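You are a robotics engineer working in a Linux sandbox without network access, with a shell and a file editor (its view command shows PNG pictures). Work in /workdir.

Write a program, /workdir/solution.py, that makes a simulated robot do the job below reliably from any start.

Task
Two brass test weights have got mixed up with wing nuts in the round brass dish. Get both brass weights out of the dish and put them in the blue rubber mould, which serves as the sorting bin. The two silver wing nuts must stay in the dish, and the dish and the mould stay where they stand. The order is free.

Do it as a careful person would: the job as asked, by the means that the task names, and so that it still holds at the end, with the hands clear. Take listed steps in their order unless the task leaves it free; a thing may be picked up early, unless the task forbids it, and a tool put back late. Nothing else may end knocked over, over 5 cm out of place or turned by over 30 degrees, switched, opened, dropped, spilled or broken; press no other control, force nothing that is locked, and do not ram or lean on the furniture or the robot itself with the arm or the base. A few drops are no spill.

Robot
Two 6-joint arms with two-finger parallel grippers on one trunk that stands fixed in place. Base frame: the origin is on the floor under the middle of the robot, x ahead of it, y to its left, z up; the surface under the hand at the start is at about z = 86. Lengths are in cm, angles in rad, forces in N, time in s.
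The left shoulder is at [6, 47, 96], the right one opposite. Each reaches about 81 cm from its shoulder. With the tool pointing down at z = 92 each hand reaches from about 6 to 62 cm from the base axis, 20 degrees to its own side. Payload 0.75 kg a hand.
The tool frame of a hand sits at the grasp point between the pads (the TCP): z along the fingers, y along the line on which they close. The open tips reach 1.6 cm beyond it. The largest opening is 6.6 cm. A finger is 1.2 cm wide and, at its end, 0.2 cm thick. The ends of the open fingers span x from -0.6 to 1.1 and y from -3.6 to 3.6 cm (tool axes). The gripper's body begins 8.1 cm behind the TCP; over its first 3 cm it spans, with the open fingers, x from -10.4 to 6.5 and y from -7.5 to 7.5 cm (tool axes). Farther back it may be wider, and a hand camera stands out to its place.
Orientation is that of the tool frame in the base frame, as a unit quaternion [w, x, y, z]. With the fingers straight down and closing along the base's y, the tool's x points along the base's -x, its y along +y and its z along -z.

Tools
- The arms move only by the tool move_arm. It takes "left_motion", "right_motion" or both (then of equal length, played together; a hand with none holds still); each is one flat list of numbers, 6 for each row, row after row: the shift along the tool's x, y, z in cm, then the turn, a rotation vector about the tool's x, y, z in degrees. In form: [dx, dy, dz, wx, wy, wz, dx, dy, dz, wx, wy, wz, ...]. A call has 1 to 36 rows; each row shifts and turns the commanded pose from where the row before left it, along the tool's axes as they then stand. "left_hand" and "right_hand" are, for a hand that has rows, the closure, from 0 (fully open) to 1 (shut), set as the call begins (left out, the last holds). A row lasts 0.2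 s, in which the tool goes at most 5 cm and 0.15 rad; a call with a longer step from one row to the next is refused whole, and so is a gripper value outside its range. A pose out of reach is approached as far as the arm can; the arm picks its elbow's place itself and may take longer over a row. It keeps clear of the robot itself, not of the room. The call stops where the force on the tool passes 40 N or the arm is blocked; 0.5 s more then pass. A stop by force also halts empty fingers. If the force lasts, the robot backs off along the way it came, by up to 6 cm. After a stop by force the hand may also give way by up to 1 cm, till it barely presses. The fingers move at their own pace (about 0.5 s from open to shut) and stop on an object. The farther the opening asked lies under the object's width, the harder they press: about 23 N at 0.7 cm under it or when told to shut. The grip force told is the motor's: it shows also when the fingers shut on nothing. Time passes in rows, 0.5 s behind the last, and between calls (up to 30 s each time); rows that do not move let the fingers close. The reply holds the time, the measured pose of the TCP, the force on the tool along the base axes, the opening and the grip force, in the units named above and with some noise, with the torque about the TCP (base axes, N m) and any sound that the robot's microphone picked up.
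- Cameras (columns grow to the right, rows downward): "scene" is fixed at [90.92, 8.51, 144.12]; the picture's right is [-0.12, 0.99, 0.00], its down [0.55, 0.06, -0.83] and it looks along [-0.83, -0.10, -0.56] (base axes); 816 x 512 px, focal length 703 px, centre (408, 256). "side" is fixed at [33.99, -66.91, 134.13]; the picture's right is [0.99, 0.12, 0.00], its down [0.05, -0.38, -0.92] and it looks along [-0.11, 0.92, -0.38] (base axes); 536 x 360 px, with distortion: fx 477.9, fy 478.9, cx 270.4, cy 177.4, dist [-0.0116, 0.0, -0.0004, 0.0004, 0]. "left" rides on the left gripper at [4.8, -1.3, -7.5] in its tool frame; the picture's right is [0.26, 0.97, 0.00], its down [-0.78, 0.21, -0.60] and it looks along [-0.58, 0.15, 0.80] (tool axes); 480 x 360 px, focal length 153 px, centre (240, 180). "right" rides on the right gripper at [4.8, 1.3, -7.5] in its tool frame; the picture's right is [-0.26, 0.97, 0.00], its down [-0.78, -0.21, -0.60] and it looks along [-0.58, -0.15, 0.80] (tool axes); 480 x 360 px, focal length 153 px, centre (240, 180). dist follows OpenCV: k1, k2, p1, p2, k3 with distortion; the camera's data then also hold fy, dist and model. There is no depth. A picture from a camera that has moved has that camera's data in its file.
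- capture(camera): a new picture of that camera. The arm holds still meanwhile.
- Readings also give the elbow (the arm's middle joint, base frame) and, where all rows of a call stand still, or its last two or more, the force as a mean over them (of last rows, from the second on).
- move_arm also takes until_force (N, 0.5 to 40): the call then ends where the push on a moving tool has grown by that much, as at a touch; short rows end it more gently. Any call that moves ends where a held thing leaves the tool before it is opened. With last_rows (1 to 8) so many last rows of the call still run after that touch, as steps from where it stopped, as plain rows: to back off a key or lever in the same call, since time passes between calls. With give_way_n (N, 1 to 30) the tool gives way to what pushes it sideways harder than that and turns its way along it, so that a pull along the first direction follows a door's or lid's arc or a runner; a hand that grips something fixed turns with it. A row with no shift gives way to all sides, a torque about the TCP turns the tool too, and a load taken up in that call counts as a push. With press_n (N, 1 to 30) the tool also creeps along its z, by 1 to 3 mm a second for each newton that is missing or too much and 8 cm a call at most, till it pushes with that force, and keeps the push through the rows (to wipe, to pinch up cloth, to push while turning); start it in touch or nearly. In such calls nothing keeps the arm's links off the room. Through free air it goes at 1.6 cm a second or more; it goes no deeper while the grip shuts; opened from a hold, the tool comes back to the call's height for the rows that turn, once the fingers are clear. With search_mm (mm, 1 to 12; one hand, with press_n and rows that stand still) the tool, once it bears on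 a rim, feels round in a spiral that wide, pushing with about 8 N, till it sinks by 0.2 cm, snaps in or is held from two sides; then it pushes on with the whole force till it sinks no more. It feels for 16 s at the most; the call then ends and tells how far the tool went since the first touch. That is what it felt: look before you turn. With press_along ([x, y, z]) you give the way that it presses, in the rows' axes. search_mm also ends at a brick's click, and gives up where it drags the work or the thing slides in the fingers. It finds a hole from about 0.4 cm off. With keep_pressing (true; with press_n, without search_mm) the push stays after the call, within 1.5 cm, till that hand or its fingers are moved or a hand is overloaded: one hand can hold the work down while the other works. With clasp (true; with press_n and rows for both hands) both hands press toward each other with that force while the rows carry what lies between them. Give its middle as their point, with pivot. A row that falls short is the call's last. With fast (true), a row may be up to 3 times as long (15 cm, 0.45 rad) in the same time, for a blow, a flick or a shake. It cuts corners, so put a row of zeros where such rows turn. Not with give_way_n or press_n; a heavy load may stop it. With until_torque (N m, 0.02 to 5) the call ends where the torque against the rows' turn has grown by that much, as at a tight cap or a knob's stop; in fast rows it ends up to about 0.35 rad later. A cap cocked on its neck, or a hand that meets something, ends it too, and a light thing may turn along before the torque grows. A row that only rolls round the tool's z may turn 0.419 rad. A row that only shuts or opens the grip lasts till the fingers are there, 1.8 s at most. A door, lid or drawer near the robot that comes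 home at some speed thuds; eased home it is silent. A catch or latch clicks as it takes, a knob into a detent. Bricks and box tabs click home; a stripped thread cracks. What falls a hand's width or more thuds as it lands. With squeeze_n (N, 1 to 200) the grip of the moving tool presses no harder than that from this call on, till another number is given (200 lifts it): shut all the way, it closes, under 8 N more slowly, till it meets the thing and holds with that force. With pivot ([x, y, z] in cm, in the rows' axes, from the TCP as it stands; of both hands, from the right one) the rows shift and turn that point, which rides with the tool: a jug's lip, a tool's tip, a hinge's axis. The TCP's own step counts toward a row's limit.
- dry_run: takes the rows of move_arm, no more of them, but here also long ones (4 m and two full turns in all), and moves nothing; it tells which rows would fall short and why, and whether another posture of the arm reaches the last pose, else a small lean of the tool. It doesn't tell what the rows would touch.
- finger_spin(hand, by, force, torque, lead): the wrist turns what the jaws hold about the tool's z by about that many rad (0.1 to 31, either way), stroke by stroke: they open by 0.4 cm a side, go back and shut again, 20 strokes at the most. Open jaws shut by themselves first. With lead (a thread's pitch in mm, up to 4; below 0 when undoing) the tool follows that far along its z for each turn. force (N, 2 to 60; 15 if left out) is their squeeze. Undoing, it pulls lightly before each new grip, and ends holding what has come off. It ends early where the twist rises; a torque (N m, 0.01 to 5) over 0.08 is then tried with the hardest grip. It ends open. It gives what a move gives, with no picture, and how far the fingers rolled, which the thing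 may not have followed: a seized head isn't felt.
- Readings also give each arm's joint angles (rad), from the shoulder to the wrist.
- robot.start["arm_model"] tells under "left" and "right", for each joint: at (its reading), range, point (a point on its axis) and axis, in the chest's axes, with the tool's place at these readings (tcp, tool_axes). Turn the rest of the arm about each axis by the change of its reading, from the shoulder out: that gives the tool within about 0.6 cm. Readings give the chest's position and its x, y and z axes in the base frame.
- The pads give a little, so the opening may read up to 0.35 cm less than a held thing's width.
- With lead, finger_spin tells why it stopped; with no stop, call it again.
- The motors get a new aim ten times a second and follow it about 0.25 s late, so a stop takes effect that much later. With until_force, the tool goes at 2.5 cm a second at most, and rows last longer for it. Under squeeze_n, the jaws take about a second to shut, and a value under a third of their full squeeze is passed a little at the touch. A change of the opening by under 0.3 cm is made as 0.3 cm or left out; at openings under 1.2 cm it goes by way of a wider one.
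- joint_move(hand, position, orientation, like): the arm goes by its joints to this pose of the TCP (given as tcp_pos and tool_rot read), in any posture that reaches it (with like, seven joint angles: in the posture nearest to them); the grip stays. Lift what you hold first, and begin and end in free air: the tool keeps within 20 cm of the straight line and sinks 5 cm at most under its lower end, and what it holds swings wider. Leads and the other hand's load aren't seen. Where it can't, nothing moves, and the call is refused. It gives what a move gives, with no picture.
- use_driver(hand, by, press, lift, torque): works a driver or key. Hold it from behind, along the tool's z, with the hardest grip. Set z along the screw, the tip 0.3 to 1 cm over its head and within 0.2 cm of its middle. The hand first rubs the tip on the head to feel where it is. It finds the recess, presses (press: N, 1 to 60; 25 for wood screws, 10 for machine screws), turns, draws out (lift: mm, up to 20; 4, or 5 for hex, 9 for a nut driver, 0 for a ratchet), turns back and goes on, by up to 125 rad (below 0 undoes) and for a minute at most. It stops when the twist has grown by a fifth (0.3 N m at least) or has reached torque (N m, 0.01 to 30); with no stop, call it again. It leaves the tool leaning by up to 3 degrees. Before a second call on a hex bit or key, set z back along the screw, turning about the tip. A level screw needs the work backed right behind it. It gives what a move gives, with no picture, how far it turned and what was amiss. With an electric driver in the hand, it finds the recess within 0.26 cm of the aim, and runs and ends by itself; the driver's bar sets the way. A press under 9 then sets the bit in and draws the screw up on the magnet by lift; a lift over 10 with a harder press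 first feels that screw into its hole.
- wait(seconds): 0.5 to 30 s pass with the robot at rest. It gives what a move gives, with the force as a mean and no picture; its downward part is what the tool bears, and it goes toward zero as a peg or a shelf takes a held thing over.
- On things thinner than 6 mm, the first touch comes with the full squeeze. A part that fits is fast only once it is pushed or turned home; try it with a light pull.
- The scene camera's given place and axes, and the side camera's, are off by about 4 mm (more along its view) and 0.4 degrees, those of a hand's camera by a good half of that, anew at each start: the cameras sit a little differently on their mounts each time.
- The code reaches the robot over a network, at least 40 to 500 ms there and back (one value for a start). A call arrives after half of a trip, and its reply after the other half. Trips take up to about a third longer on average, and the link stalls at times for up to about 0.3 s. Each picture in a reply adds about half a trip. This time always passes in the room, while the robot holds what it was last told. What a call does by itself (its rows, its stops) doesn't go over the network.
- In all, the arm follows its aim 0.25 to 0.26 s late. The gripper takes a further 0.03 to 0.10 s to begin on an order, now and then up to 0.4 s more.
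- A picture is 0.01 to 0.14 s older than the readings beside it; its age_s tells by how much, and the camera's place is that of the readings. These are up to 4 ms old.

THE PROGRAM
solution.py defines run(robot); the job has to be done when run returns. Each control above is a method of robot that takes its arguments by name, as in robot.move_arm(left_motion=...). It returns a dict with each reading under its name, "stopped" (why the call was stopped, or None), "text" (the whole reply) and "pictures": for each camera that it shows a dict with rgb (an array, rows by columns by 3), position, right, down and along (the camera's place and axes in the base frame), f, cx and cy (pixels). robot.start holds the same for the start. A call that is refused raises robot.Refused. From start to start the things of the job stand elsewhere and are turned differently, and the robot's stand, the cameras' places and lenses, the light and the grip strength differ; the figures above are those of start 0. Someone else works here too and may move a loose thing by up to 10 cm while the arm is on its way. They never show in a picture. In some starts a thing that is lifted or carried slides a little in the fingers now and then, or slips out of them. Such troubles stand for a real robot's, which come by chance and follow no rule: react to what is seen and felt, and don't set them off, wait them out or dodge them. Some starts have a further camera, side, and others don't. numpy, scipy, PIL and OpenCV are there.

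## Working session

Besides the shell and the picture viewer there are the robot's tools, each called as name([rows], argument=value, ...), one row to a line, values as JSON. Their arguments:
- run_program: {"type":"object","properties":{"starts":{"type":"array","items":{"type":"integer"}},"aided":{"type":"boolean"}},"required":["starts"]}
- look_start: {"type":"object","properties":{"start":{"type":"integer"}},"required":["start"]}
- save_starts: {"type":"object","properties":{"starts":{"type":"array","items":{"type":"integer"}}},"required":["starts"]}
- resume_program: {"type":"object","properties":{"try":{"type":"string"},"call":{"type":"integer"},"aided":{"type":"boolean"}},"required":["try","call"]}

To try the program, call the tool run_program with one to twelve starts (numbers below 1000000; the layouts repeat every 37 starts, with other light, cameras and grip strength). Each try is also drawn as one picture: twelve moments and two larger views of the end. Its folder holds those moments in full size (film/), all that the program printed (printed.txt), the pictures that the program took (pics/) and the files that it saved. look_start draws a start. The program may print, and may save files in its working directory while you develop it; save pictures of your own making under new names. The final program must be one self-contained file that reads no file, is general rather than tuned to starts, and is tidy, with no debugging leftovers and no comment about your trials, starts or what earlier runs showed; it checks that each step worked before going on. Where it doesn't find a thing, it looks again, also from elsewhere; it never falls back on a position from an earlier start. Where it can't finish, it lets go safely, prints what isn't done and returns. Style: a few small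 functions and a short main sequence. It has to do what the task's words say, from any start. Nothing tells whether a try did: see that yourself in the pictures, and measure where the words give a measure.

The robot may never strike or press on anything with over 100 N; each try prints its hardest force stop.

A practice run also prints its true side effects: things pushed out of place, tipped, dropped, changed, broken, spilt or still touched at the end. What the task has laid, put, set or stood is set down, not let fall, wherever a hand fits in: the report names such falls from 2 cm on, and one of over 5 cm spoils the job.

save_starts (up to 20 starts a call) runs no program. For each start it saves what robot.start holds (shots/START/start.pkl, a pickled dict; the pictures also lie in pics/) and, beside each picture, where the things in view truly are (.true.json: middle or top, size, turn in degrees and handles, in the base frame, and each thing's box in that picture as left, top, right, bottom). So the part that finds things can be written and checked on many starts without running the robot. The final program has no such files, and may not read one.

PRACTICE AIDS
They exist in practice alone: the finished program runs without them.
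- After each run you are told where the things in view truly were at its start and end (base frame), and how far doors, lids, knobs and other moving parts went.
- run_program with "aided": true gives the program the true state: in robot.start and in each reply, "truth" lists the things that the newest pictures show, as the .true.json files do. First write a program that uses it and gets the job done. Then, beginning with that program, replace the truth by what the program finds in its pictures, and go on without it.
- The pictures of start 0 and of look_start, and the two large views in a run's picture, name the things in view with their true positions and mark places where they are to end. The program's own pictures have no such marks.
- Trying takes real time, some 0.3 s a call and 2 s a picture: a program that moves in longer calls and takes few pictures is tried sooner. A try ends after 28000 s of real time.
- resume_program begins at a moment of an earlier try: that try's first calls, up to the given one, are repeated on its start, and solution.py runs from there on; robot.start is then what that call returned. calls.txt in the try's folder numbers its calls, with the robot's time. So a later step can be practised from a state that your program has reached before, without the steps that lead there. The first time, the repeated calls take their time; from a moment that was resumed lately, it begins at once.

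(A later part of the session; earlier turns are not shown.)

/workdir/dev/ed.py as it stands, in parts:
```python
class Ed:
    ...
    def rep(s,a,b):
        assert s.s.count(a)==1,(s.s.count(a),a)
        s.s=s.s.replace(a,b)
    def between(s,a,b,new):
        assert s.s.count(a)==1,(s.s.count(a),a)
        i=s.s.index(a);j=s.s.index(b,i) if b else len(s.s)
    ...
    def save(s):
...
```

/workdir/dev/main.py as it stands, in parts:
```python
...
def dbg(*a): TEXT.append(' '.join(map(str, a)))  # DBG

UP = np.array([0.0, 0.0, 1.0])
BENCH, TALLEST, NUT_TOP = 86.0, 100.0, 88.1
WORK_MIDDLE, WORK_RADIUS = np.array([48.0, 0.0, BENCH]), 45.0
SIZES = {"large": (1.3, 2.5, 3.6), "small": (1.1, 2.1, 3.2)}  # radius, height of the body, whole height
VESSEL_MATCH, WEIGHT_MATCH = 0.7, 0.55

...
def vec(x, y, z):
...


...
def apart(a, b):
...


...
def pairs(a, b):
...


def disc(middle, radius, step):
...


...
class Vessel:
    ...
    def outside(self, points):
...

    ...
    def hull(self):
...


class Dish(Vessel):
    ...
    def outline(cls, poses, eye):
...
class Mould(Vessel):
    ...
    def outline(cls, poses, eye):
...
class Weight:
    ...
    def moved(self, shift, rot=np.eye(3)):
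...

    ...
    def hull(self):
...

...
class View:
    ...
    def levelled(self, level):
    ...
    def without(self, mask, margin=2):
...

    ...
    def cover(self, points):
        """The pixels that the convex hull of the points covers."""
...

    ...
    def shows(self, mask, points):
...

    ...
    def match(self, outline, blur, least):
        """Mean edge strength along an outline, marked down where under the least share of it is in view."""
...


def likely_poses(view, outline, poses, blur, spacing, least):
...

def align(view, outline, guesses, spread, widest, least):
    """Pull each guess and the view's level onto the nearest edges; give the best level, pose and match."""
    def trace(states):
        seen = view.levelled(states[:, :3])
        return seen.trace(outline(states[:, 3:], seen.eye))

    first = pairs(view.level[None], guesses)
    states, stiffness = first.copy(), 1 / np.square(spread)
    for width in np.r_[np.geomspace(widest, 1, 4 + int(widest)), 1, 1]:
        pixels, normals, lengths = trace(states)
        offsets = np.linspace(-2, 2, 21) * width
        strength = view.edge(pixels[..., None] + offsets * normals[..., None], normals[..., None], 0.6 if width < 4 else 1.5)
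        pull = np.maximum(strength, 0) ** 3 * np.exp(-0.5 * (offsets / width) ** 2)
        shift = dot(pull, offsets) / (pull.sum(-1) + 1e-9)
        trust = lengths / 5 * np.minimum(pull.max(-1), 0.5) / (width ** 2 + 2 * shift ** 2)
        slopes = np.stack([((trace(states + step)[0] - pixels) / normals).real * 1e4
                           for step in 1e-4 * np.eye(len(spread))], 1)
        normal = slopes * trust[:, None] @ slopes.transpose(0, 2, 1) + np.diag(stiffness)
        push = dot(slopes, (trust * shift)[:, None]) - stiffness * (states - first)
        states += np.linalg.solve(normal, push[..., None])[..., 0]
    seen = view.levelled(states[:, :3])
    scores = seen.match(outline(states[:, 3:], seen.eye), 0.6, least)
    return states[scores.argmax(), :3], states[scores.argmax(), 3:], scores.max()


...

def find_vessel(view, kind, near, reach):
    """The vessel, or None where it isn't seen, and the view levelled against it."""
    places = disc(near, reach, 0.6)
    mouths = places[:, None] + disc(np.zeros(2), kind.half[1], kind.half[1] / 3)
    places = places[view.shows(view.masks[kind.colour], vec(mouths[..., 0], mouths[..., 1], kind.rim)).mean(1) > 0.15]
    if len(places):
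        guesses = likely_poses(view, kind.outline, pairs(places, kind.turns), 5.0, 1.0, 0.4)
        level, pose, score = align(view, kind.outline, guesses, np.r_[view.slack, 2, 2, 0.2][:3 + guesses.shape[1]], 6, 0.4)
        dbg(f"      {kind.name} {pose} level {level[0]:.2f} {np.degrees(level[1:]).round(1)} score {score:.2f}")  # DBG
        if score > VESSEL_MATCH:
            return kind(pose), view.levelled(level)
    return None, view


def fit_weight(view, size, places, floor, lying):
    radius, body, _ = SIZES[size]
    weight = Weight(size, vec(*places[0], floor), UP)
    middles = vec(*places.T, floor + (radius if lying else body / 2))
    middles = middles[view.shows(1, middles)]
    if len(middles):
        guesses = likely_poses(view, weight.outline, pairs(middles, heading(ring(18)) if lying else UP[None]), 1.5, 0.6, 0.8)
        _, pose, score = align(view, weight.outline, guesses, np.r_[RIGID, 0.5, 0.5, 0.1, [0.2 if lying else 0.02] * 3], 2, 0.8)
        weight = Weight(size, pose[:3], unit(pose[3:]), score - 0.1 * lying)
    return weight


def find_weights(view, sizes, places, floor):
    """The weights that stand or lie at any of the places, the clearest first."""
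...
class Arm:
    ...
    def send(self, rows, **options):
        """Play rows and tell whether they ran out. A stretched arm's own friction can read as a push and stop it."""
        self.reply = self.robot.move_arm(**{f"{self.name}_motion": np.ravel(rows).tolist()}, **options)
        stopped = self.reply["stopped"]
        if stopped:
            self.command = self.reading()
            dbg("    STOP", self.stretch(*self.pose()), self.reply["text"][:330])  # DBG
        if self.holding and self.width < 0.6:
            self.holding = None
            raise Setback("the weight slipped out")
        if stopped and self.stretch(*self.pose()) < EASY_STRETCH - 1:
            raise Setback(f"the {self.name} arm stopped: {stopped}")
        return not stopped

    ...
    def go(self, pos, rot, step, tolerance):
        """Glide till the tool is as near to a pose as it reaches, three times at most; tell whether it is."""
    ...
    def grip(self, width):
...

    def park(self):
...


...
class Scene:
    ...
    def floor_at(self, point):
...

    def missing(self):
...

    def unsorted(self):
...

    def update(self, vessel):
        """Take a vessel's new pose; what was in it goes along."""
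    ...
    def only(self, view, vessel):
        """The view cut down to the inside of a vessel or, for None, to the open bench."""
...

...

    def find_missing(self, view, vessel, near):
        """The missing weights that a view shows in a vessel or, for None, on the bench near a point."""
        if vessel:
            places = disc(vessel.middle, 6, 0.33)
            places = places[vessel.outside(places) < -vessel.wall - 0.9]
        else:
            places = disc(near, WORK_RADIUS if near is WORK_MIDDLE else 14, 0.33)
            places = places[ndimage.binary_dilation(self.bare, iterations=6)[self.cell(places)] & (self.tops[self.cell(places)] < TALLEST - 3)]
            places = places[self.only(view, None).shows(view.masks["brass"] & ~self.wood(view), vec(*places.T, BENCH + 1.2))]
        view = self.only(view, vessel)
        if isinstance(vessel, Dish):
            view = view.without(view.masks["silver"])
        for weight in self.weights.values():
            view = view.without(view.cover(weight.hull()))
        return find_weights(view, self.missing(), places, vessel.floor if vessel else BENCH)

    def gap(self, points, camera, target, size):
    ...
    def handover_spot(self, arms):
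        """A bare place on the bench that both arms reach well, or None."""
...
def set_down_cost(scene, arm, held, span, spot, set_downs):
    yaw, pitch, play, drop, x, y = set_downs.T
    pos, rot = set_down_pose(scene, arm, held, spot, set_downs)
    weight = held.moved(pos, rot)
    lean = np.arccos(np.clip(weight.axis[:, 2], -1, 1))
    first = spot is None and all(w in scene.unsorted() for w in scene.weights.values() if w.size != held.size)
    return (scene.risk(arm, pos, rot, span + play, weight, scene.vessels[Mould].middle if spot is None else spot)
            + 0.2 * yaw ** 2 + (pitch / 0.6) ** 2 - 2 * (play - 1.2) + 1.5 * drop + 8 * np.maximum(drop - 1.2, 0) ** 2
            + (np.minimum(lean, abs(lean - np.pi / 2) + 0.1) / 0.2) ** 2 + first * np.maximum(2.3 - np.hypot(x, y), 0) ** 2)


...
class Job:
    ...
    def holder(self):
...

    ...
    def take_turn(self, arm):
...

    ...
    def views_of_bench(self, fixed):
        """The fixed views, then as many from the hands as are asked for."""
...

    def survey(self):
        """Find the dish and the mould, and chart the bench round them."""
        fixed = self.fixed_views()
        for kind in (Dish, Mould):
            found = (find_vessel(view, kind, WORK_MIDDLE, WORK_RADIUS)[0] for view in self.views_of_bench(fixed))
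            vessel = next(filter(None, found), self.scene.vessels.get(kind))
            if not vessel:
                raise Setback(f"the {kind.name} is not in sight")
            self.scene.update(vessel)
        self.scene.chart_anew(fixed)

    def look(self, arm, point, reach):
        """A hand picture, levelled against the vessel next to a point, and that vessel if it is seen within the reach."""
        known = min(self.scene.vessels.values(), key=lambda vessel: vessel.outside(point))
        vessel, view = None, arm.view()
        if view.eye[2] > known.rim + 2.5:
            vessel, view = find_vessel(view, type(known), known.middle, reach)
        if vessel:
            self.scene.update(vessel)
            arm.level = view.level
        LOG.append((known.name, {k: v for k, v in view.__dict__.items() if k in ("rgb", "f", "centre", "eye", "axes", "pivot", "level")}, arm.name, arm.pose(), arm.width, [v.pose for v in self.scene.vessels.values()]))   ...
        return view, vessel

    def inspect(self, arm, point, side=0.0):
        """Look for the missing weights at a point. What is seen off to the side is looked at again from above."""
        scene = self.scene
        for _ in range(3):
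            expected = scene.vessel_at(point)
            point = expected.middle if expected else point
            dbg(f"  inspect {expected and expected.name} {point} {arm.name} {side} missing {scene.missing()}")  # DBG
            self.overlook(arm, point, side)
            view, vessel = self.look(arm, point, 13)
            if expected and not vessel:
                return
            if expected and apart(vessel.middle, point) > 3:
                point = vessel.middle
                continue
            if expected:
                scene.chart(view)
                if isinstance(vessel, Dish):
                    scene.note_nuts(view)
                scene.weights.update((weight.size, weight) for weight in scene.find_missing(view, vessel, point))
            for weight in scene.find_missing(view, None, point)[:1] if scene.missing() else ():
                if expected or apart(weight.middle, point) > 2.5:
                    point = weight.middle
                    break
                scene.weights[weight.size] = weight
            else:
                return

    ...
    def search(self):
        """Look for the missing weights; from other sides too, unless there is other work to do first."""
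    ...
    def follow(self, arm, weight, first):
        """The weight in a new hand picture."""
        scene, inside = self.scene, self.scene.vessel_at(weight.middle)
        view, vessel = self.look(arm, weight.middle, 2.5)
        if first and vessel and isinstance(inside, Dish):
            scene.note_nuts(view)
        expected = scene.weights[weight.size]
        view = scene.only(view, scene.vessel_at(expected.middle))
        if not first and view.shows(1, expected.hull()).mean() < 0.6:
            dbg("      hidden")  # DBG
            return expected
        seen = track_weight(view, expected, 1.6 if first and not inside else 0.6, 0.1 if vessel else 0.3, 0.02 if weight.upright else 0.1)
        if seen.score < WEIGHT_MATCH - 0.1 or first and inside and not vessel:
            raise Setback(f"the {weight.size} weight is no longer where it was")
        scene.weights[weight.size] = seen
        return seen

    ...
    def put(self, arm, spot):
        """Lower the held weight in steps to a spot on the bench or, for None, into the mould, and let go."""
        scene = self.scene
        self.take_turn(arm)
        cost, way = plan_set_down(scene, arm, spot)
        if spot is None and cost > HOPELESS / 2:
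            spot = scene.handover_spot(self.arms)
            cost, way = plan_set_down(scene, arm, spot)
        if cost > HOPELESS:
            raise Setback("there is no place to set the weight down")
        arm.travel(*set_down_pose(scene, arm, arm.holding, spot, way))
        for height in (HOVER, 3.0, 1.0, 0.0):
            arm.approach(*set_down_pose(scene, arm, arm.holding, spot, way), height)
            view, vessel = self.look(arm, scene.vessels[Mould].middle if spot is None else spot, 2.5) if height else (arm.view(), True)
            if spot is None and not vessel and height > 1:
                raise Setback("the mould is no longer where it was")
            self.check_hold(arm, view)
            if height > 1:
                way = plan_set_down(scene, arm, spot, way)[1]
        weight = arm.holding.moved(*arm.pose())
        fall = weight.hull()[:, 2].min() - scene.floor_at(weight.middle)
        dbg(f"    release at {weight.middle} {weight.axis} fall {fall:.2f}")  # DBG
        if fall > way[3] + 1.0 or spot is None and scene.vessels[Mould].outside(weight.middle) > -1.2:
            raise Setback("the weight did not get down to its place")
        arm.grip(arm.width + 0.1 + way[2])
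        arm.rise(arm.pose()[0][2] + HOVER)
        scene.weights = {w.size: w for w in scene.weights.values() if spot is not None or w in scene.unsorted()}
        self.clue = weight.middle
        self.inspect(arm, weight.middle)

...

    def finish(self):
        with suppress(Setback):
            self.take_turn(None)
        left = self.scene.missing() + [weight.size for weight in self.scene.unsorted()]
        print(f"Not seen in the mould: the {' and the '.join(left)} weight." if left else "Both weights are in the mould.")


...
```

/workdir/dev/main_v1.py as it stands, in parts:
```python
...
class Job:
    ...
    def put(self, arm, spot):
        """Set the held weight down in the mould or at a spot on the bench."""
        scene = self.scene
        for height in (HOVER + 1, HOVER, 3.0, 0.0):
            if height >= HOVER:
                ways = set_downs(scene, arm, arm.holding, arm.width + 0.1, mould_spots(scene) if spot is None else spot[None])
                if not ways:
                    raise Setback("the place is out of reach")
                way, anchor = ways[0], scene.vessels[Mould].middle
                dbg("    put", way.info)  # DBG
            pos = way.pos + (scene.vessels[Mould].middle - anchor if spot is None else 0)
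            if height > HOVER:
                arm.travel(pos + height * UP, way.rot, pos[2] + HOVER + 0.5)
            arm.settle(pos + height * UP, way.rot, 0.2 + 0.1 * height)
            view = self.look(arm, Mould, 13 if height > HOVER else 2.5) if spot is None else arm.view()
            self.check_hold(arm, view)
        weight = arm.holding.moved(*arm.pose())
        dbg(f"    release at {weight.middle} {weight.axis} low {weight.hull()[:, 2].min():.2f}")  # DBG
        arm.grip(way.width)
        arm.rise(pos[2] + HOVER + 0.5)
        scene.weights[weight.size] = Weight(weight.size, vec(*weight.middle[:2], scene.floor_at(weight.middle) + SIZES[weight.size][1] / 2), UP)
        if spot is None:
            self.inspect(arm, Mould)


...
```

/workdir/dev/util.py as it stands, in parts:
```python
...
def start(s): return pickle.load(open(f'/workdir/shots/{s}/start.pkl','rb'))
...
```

```bash
cd /workdir; cat dev/v9.py; cat dev/v8.py; cat dev/t8.py; cat dev/layouts.py; ls runs/013_start10 runs/013_start10/film
```

```text
from v8 import *
def draw(v,outl,im,k=1,col=(0,0,255)):
    px,n,l=v.trace(outl)
    for p,w in zip(px.ravel(),l.ravel()):
        if w>0 and abs(p)<3000: cv2.circle(im,(int((p.real+.5)*k),int((p.imag+.5)*k)),1,col,-1)
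def show(run,idx,k=1.0):
    LOG=pickle.load(open(f'/workdir/runs/{run}/log.pkl','rb'))[0];ims=[]
    for i in idx:
        e=LOG[i];v=logview(e[1]);im=cv2.resize(v.rgb[:,:,::-1],None,fx=k,fy=k,interpolation=cv2.INTER_CUBIC)
        for kind,p in zip((Dish,Mould),e[5]):
            if kind.name==e[0]: draw(v,kind.outline(p[None],v.eye),im,k)
        ims.append(im)
    return ims
def nlooks(run,line):
    return None
if __name__=='__main__':
    ims=[];L=[]
    for a in sys.argv[2:]:
        run,idx=a.split(':');idx=[int(i) for i in idx.split(',')]
        ims+=show(run,idx,1.3);L+=[f'{run} {i}' for i in idx]
    sheet(ims,'/workdir/dev/a.png',int(sys.argv[1]),620,L)
from v7 import *
def logview(d):
    v=View({'rgb':d['rgb'],'f':d['f'],'cx':d['centre'].real+.5,'cy':d['centre'].imag+.5,'position':d['eye'],'right':d['axes'][0],'down':d['axes'][1],'along':d['axes'][2]})
    v.pivot,v.level=d['pivot'],d['level'];return v
if __name__=='__main__':
  ims=[];L=[]
  for r,s in (('011',0),('011',1),('011',3),('011',7),('011',10),('007',24)):
    LOG=pickle.load(open(f'../runs/{r}_start{s}/log.pkl','rb'))
    if isinstance(LOG,tuple): LOG=LOG[0]
    for e in (LOG[0],LOG[1]) if s!=24 else LOG[5:7]+LOG[-1:]+LOG[9:12]:
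        v=logview(e[1]);m=bench_top(v,vessels(s))
        im=v.rgb[:,:,::-1].copy();im[m]=im[m]*[1,0.9,0.4];ims.append(im);L.append(s)
  sheet(ims,'a.png',4,420,L)
from v7 import *
import main as M, time
class Fake:
    def __init__(s,st): s.start=st
def scene_of(s,cams=('scene','side')):
    st=start(s);T=truth(s);sc=Scene();arms=[Arm(Fake(st),n) for n in HANDS]
    W={k:np.array(T[n][0]['centre'][:2]) for k,n in(('large','large test weight'),('small','middle test weight'))}
    for v in vessels(s): sc.update(v)
    y=np.radians(T['large test weight'][0]['yaw'])
    sc.nuts=np.array([np.r_[n['centre'][:2],87.5]+k*heading(y) for n in T['wing nut'] for k in np.linspace(-1.5,1.5,7)])
    sc.weights={k:Weight(k,np.r_[W[k],86.4+SIZES[k][1]/2],UP) for k in W}
    sc.chart_anew([View(st['pictures'][n]) for n in cams if n in st['pictures']])
    return sc,arms
if __name__=='__main__':
  for s in map(int,sys.argv[1:]):
    sc,arms=scene_of(s)
    for k in ('large','small'):
        t=time.time();TEXT.clear()
        try: arm,trip,spot=plan_route(sc,arms,sc.weights[k])
        except Setback as e: print(e)
        print(s,k,f'{time.time()-t:.1f}s');print(*TEXT,sep='\n')
        if spot is not None:
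            w=Weight(k,spot+SIZES[k][1]/2*UP,UP);sc.weights[k]=w;arm,trip,spot=plan_route(sc,arms,w)
        pos,rot,span=grasp_pose(arm,sc.weights[k],trip[:5]);held=sc.weights[k].in_hand(pos,rot)
        w=held.moved(*set_down_pose(sc,arm,held,None,trip[5:]));sc.weights[k]=Weight(k,np.r_[w.middle[:2],86.5+SIZES[k][1]/2],UP)
import pickle,json,glob,os,sys
import numpy as np
def truth(s):
    T={}
    for f in glob.glob(f'/workdir/shots/{s}/pics/*.true.json'):
        for t in json.load(open(f))['things']:
            T.setdefault(t['name'],[])
            if all(t['centre']!=u['centre'] for u in T[t['name']]): T[t['name']].append(t)
    return T
def tilt(d,z=88.6):
    for th in range(0,80):
        t=np.radians(th)
        if np.sqrt(60.3**2-(20*np.cos(t)+z-96)**2)+20*np.sin(t)>=d: return th
    return 99
if __name__=='__main__':
  for s in range(37):
    T=truth(s)
    L=np.array(T['large test weight'][0]['centre'][:2]);M=np.array(T['middle test weight'][0]['centre'][:2]);B=np.array(T['soap mould'][0]['centre'][:2])
    yaw=np.radians(T['large test weight'][0]['yaw']); 
    inj=T['injector rack'][0]['centre'][:2] if 'injector rack' in T else None
    R=np.array([[np.cos(yaw),np.sin(yaw)],[-np.sin(yaw),np.cos(yaw)]])
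    o=''
    for n,sh in(('R',(6,-47)),('L',(6,47))):
        o+=f' {n}: '+' '.join(f'{np.linalg.norm(p-sh):5.1f}({tilt(np.linalg.norm(p-sh)):2d})' for p in (L,M,B))
    ex=''
    if inj is not None:
        ex=f" bench: dish {np.round(R@((L+M)/2-inj),1)} mould {np.round(R@(B-inj),1)}"
        for k in('battery charger switch','blow booth door','injector tester pump lever'):
            if k in T: ex+=f" {k[:7]} {np.round(R@(np.array(T[k][0]['centre'][:2])-inj),1)}"
    print(f'{s:2d}',o,f"myaw {T['soap mould'][0]['yaw']%180:4.0f}",ex)
runs/013_start10:
calls.txt
dbg.txt
film
film.png
log.pkl
pics
printed.txt
solution.py

runs/013_start10/film:
00_0s.png
01_19s.png
02_29s.png
03_47s.png
04_65s.png
05_81s.png
06_92s.png
07_111s.png
08_129s.png
09_158s.png
10_179s.png
11_209s.png
```

```bash
cd /workdir; cat dev/ed.py; cat runs/013_start3/dbg.txt | cut -c1-220 | grep -v "err \[" | grep -E "TRIP|ROUTE|miss|gripped|SETBACK|release|hold|inspect|STOP" | head -70; python3 - <<'E'
import pickle
st=pickle.load(open('/workdir/shots/0/start.pkl','rb'))
print(st['arm_model']['right']['range'])
E
```

```text
class Ed:
    def __init__(s,f='/workdir/dev/main.py'): s.f=f; s.s=open(f).read()
    def rep(s,a,b):
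        assert s.s.count(a)==1,(s.s.count(a),a)
        s.s=s.s.replace(a,b)
    def between(s,a,b,new):
        assert s.s.count(a)==1,(s.s.count(a),a)
        i=s.s.index(a);j=s.s.index(b,i) if b else len(s.s)
        s.s=s.s[:i]+new+s.s[j:]
    def save(s):
        open(s.f,'w').write(s.s); compile(s.s,s.f,'exec'); open('/workdir/solution.py','w').write(s.s)
  inspect dish [ 48.59 -14.62  86.4 ] right 0.0 missing ['large', 'small']
TRIP large [ 46.5  -16.61  87.64] [-0.  0.  1.]
    ROUTE right None [55.4, 2.6]
    miss [-0.02 -0.04  0.07]
    gripped 2.48 span 2.60 held [ 0.48 -0.    1.56] [ 0.    0.02 -1.  ]
    STOP 53.5858889411888 clock: 25.3
SETBACK the weight slipped out
  inspect dish [ 48.63 -14.63  86.4 ] right 0.0 missing ['large', 'small']
TRIP large [ 46.36 -16.4   87.64] [-0. -0.  1.]
    ROUTE right None [55.3, 4.0]
    miss [ 0.06  0.   -0.18]
    gripped 2.48 span 2.61 held [0.65 0.04 1.34] [ 0.03  0.   -1.  ]
    STOP 53.577308936760375 clock: 52.1
SETBACK the weight slipped out
  inspect dish [ 48.6 -14.6  86.4] right 0.0 missing ['large', 'small']
TRIP large [ 46.42 -16.36  87.64] [-0. -0.  1.]
    ROUTE right None [54.3, 4.1]
    miss [ 0.05 -0.01  0.06]
    gripped 2.48 span 2.60 held [0.68 0.03 1.6 ] [ 0.02  0.01 -1.  ]
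    hold [0.58 0.02 1.83] [ 0.01 -0.01 -1.  ] width 2.48
    hold [ 0.64 -0.02  1.48] [ 0.04  0.01 -1.  ] width 2.48
    hold [ 0.36 -0.19  1.88] [ 0.19  0.09 -0.98] width 2.48
    hold [ 0.16 -0.16  1.92] [ 0.12  0.04 -0.99] width 2.48
    release at [32.31  7.71 88.49] [-0.34 -0.09  0.94] fall 0.37
  inspect mould [32.08  9.71 86.5 ] right 0.0 missing ['large']
TRIP small [ 51.01 -12.05  87.45] [-0. -0.  1.]
    ROUTE right None [62.2, 3.7]
    miss [-0.1  -0.04 -0.11]
    gripped 2.08 span 2.15 held [ 0.33 -0.01  1.35] [-0.3  -0.01 -0.95]
    hold [ 0.43 -0.04  1.79] [-0.32 -0.02 -0.95] width 2.08
    hold [ 0.53 -0.06  2.05] [-0.35  0.   -0.94] width 2.08
    hold [ 0.35 -0.05  1.83] [-0.34 -0.02 -0.94] width 2.08
    hold [ 0.65 -0.08  1.64] [-0.36  0.01 -0.93] width 2.08
    release at [33.    9.79 87.77] [-0.04 -0.02  1.  ] fall 0.16
  inspect mould [31.98  9.34 86.5 ] right 0.0 missing ['large', 'small']
[[-3.05433, 3.05433], [-1.81514, 1.22173], [0.0, 0.0], [0.03491, 3.10669], [-3.05433, 3.05433], [-1.8326, 2.19911], [-3.05433, 3.05433]]
```

```bash
cd /workdir; cat runs/013_start7/dbg.txt | cut -c1-200 | grep -v "err \[" | tail -75
```

```text
    at +1.0: [ 65.84 -18.98  90.36] stretch 56.81 t 70.5
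      dish [ 63.62 -20.57] level -0.42 [-0.1 -0.2] score 1.00
      track small by [ 0.21 -0.06 -0.07] axis [-0.01  0.    1.  ] score 1.01
    at +0.0: [ 66.21 -18.74  89.05] stretch 56.97 t 72.1
      track small by [-0.02 -0.02  0.01] axis [-0.01 -0.    1.  ] score 1.09
    miss [ 0.17  0.08 -0.08]
    gripped 2.05 span 2.10 held [0.8  0.02 1.51] [-0.53  0.   -0.85]
    set down right at None cost 13.9: [-1. 50.] [ 0.71  1.53 -0.14  1.08] gap 0.17 tall 0.0 stretch 58.6 pos [62.03  0.31 90.95]
    at +6.5: [60.83 -0.59 97.16] stretch 58.55 t 82.6
      mould [61.88 -0.51  0.2 ] level -0.28 [0.9 0.1] score 1.04
      track small by [ 0.12  0.05 -0.18] axis [-0.2  -0.19  0.96] score 0.93
    hold [ 0.86 -0.04  1.72] [-0.55 -0.01 -0.83] width 2.05
    set down right at None cost 11.8: [-5. 49.] [0.64 1.38 0.02 1.04] gap 0.22 tall 0.0 stretch 58.6 pos [61.42  0.27 90.96]
    at +3.0: [61.2  -0.03 94.25] stretch 58.59 t 85.0
      mould [62.32 -0.53  0.19] level -0.13 [-0.1 -0.2] score 0.98
      track small by [-0.03 -0.04 -0.22] axis [-0.24 -0.13  0.96] score 0.94
    hold [ 1.06 -0.06  1.82] [-0.56  0.02 -0.83] width 2.08
    set down right at None cost 11.3: [-3. 50.] [0.71 1.51 0.14 0.97] gap 0.34 tall 0.0 stretch 58.6 pos [62.02  0.17 91.3 ]
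    at +1.0: [61.86  0.13 92.27] stretch 58.70 t 86.9
      track small by [-0.03 -0.03  0.31] axis [-0.25 -0.16  0.95] score 0.79
    hold [ 0.85 -0.07  1.6 ] [-0.53  0.02 -0.85] width 2.05
    at +0.0: [62.17  0.03 91.07] stretch 58.64 t 88.3
      track small by [ 0.16  0.08 -0.11] axis [-0.26 -0.18  0.95] score 0.41
    hold [ 0.85 -0.07  1.6 ] [-0.53  0.02 -0.85] width 2.08
    release at [62.75  0.37 89.38] [-0.25 -0.16  0.95] fall 1.55
  inspect mould [62.32 -0.53 86.5 ] right 0.0 missing ['large', 'small']
      mould [62.87 -0.65  0.19] level 0.04 [-1.5 -0.1] score 1.03
      weights [0.88, 0.62, 0.62, 0.49] large [60.55 -0.45 87.75] [-0. -0.  1.]
      weights [0.3, 0.42] small [65.16  1.35 87.6 ] [ 0.93  0.34 -0.11]
      weights [-0.14, -0.09] small [50.29  1.36 87.1 ] [-0.77 -0.63  0.02]
  inspect mould [62.87 -0.65 86.5 ] left 0.0 missing ['small']
      mould [62.58  0.    0.21] level 0.43 [ 1.1 -0.1] score 1.06
      weights [0.31, 0.35] small [64.89  0.28 87.6 ] [ 0.94 -0.33  0.09]
      weights [-0.1, -0.04] small [49.88  3.49 87.1 ] [-0.77 -0.64 -0.02]
  inspect dish [ 63.62 -20.57  86.4 ] right 0.0 missing ['small']
      dish [ 63.76 -20.39] level -0.37 [ 0.4 -0.4] score 1.12
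      weights [0.28, 0.26] small [ 60.69 -16.49  87.45] [ 0. -0.  1.]
  inspect mould [62.58  0.   86.5 ] left 0.0 missing ['small']
      mould [62.56  0.08  0.21] level 0.55 [ 1.8 -0. ] score 1.08
      weights [0.35, 0.34] small [59.44 -2.9  87.54] [-0. -0.  1.]
      weights [-0.05, -0.02] small [50.04  1.23 87.1 ] [ 0.75 -0.66 -0.03]
      weights [0.52, 0.36] small [47.69 25.37 87.05] [-0.  0.  1.]
      weights [0.59, 0.63] small [46.17  5.1  87.1 ] [-0.09 -1.    0.  ]
  inspect None [46.17  5.1  87.1 ] left 0.0 missing ['small']
      mould [62.94  0.36  0.17] level 0.65 [ 2.  -0.8] score 1.02
      weights [0.1, 0.24] small [47.47 18.93 87.1 ] [-0.1  -0.99 -0.04]
  inspect mould [62.94  0.36 86.5 ] left 0.9 missing ['small']
      mould [62.87  0.28  0.21] level 0.66 [ 1.  -0.4] score 1.12
      weights [0.11, 0.13] small [62.89 -1.77 87.6 ] [ 0.92 -0.38  0.03]
      weights [-0.03, -0.02] small [ 64.04 -12.47  87.1 ] [-0.79  0.61  0.04]
  inspect dish [ 63.76 -20.39  86.4 ] right 0.9 missing ['small']
      dish [ 63.73 -20.48] level -0.43 [-0.4  0.3] score 1.11
      weights [0.32, 0.33] small [ 67.78 -22.12  87.51] [0.16 0.99 0.02]
  inspect mould [62.87  0.28 86.5 ] left 0.9 missing ['small']
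      mould [62.8   0.26  0.22] level 0.67 [ 0.7 -0.3] score 1.11
      weights [0.21, 0.17] small [63.06  1.38 87.55] [ 0. -0.  1.]
      weights [0.07, 0.03] small [ 63.66 -12.33  87.04] [-0.  0.  1.]
      weights [0.48, 0.43] small [49.13 19.42 87.06] [-0.  0.  1.]
      weights [0.6, 0.65] small [46.17  5.11 87.1 ] [-0.09 -1.    0.01]
  inspect None [46.17  5.11 87.1 ] left 0.9 missing ['small']
      mould [63.26  0.66  0.2 ] level 0.71 [ 1.1 -1.4] score 1.05
      weights [0.4, 0.26] small [48.01 18.33 87.05] [ 0. -0.  1.]
  inspect mould [63.26  0.66 86.5 ] left -0.9 missing ['small']
      mould [62.78 -0.59  3.34] level 0.40 [ 2.8 -1.1] score 1.13
      weights [0.0, 0.04] small [59.12 -3.73 87.61] [0.94 0.33 0.02]
  inspect dish [ 63.73 -20.48  86.4 ] right -0.9 missing ['small']
      dish [ 63.63 -20.55] level -0.44 [ 0.2 -1.2] score 1.05
      weights [0.21, 0.2] small [ 64.33 -15.95  87.45] [-0. -0.  1.]
  inspect mould [62.78 -0.59 86.5 ] right -0.9 missing ['small']
      mould [62.87 -0.49  0.18] level -0.32 [ 0.4 -1. ] score 0.94
      weights [0.31, 0.48] small [64.44  1.63 87.6 ] [ 0.96  0.25 -0.09]
      weights [0.48, 0.42] small [49.13 19.81 87.04] [-0. -0.  1.]
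      weights [0.6, 0.65] small [46.17  5.11 87.1 ] [-0.09 -1.    0.01]
  inspect None [46.17  5.11 87.1 ] left -0.9 missing ['small']
      mould [62.69  0.19  0.2 ] level 0.37 [ 2.9 -0.7] score 1.09
```

```bash
cd /workdir/dev; cp main.py main_v2.py; python3 - <<'E'
from ed import Ed
e=Ed()
e.rep("VESSEL_MATCH, WEIGHT_MATCH = 0.7, 0.55","GOOD_MATCH = 0.55")
e.s=e.s.replace("WEIGHT_MATCH","GOOD_MATCH")
e.rep("def align(view, outline, guesses, spread, widest, least):","def align(view, outline, guesses, spread, widest, least, doubt=lambda poses: 0):")
e.rep("    scores = seen.match(outline(states[:, 3:], seen.eye), 0.6, least)\n","    scores = seen.match(outline(states[:, 3:], seen.eye), 0.6, least) - doubt(states[:, 3:])\n")
e.between("def find_vessel(","def fit_weight(",'''def find_vessel(view, expected, reach):
    """The vessel within a reach of the expected one, or None, and the view levelled against it."""
    kind, places = type(expected), disc(expected.middle, reach, 0.6)
    mouths = places[:, None] + disc(np.zeros(2), kind.half[1], kind.half[1] / 3)
    places = places[view.shows(view.masks[kind.colour], vec(mouths[..., 0], mouths[..., 1], kind.rim)).mean(1) > 0.15]
    if len(places):
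        guesses = np.r_[[expected.pose], likely_poses(view, kind.outline, pairs(places, kind.turns), 5.0, 1.0, 0.4)]
        level, pose, score = align(view, kind.outline, guesses, np.r_[view.slack, 2, 2, 0.2][:3 + len(expected.pose)], 6, 0.4,
                                   lambda poses: 0.05 * np.minimum(apart(poses, expected.middle), 3))
        dbg(f"      {kind.name} {pose} level {level[0]:.2f} {np.degrees(level[1:]).round(1)} score {score:.2f}")  # DBG
        if score > GOOD_MATCH:
            return kind(pose), view.levelled(level)
    return None, view


''')
e.rep('''            found = (find_vessel(view, kind, WORK_MIDDLE, WORK_RADIUS)[0] for view in self.views_of_bench(fixed))
''','''            anywhere = kind(np.r_[WORK_MIDDLE[:2], kind.turns[0]])
            found = (find_vessel(view, anywhere, WORK_RADIUS)[0] for view in self.views_of_bench(fixed))
''')
e.rep("find_vessel(view, type(known), known.middle, reach)","find_vessel(view, known, reach)")
e.rep('''    def find_missing(self, view, vessel, near):
''','''    def uncovered(self, view, vessel):
        """The view of a vessel's inside or of the bench, without the weights that are known."""
        view = self.only(view, vessel)
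        for weight in self.weights.values():
            view = view.without(view.cover(weight.hull()))
        return view.without(view.masks["silver"]) if isinstance(vessel, Dish) else view

    def recount(self, view, vessel):
        """Find the weights in a vessel anew. One that is hidden from this view stays where it was last seen."""
        before = [self.weights.pop(size) for size, w in list(self.weights.items()) if vessel.outside(w.middle) < 0]
        self.weights.update((weight.size, weight) for weight in self.find_missing(view, vessel, None))
        view = self.uncovered(view, vessel)
        self.weights.update((w.size, w) for w in before if w.size in self.missing() and view.shows(1, w.hull()).mean() < 0.7)

    def find_missing(self, view, vessel, near):
''')
e.rep('''        view = self.only(view, vessel)
        if isinstance(vessel, Dish):
            view = view.without(view.masks["silver"])
        for weight in self.weights.values():
            view = view.without(view.cover(weight.hull()))
        return find_weights(view, self.missing(), places, vessel.floor if vessel else BENCH)
''','''        return find_weights(self.uncovered(view, vessel), self.missing(), places, vessel.floor if vessel else BENCH)
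''')
e.rep("                scene.weights.update((weight.size, weight) for weight in scene.find_missing(view, vessel, point))\n","                scene.recount(view, vessel)\n")
e.rep('''        scene.weights = {w.size: w for w in scene.weights.values() if spot is not None or w in scene.unsorted()}
''','''        if spot is None:
            scene.weights[weight.size] = weight.moved(-fall * UP)
''')
e.rep("self.look(arm, weight.middle, 2.5)","self.look(arm, weight.middle, 3.5)")
e.rep("if spot is None else spot, 2.5) if height","if spot is None else spot, 3.5) if height")
e.rep('''    first = spot is None and all(w in scene.unsorted() for w in scene.weights.values() if w.size != held.size)
''','''    others = [w.middle for w in scene.weights.values() if w.size != held.size and w not in scene.unsorted()]
    crowding = 0 if spot is not None else 4 - apart(others[0], weight.middle) if others else 2.3 - np.hypot(x, y)
''')
e.rep(" + first * np.maximum(2.3 - np.hypot(x, y), 0) ** 2)"," + np.maximum(crowding, 0) ** 2)")
e.rep('''    def finish(self):
        with suppress(Setback):
            self.take_turn(None)
''','''    def let_go(self, arm):
        """Stand a weight that can't be brought home on the bench, or else lower it where it is till it rests."""
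        with suppress(Setback):
            self.put(arm, self.scene.handover_spot(self.arms))
        if arm.holding:
            pos, rot = arm.pose()
            drop = arm.holding.moved(pos, rot).hull()[:, 2].min() - self.scene.floor_at(pos)
            with suppress(Setback):
                arm.go(pos - drop * UP, rot, 0.5, 0.5)
            arm.grip(arm.width + 1.0)

    def finish(self):
        with suppress(Setback):
            if self.holder():
                self.let_go(self.holder())
        for arm in self.arms:
            with suppress(Setback):
                arm.park()
''')
e.rep('''self.reply["text"][:330])  # DBG''','''stopped, self.reply[f"{self.name}_wrist_force"], self.reply["clock"])  # DBG''')
e.save()
E
grep -n "find_vessel" *.py | grep -v "^main" | head; cat > /workdir/dev/rep.py <<'E'
import sys,glob,re
pat=re.compile(r'ROUTE|SETBACK|STOP|release|gripped|inspect' if '-v' in sys.argv else r'SETBACK|STOP')
for d in sorted(glob.glob(f'/workdir/runs/{sys.argv[1]}_start*'),key=lambda s:int(s.split('start')[1])):
    try: L=open(d+'/dbg.txt').read().split('\n')
    except Exception: print(d,'no dbg');continue
    print(d.split('/')[-1],'trips',sum(l.startswith('TRIP') for l in L),'inspects',sum('inspect' in l for l in L),'falls',[l.split()[-1] for l in L if 'release' in l],'routes',[l.split('[')[-1][:-1] for l in L if 'ROUTE' in l][:5])
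    for l in L:
        if pat.search(l): print('    ',l.strip()[:170])
E
```

```text
data.py:16:        x,u,val=find_vessel(v,Dish,c,12);lv[h]=u.level
perc.py:244:def find_vessel(view, kind, near, reach):
t4.py:12:            x,u,sc=find_vessel(v,k,np.array([48,0.]),45)
t6.py:17:        x,u,val=find_vessel(v,e['tag'],g,12)
```

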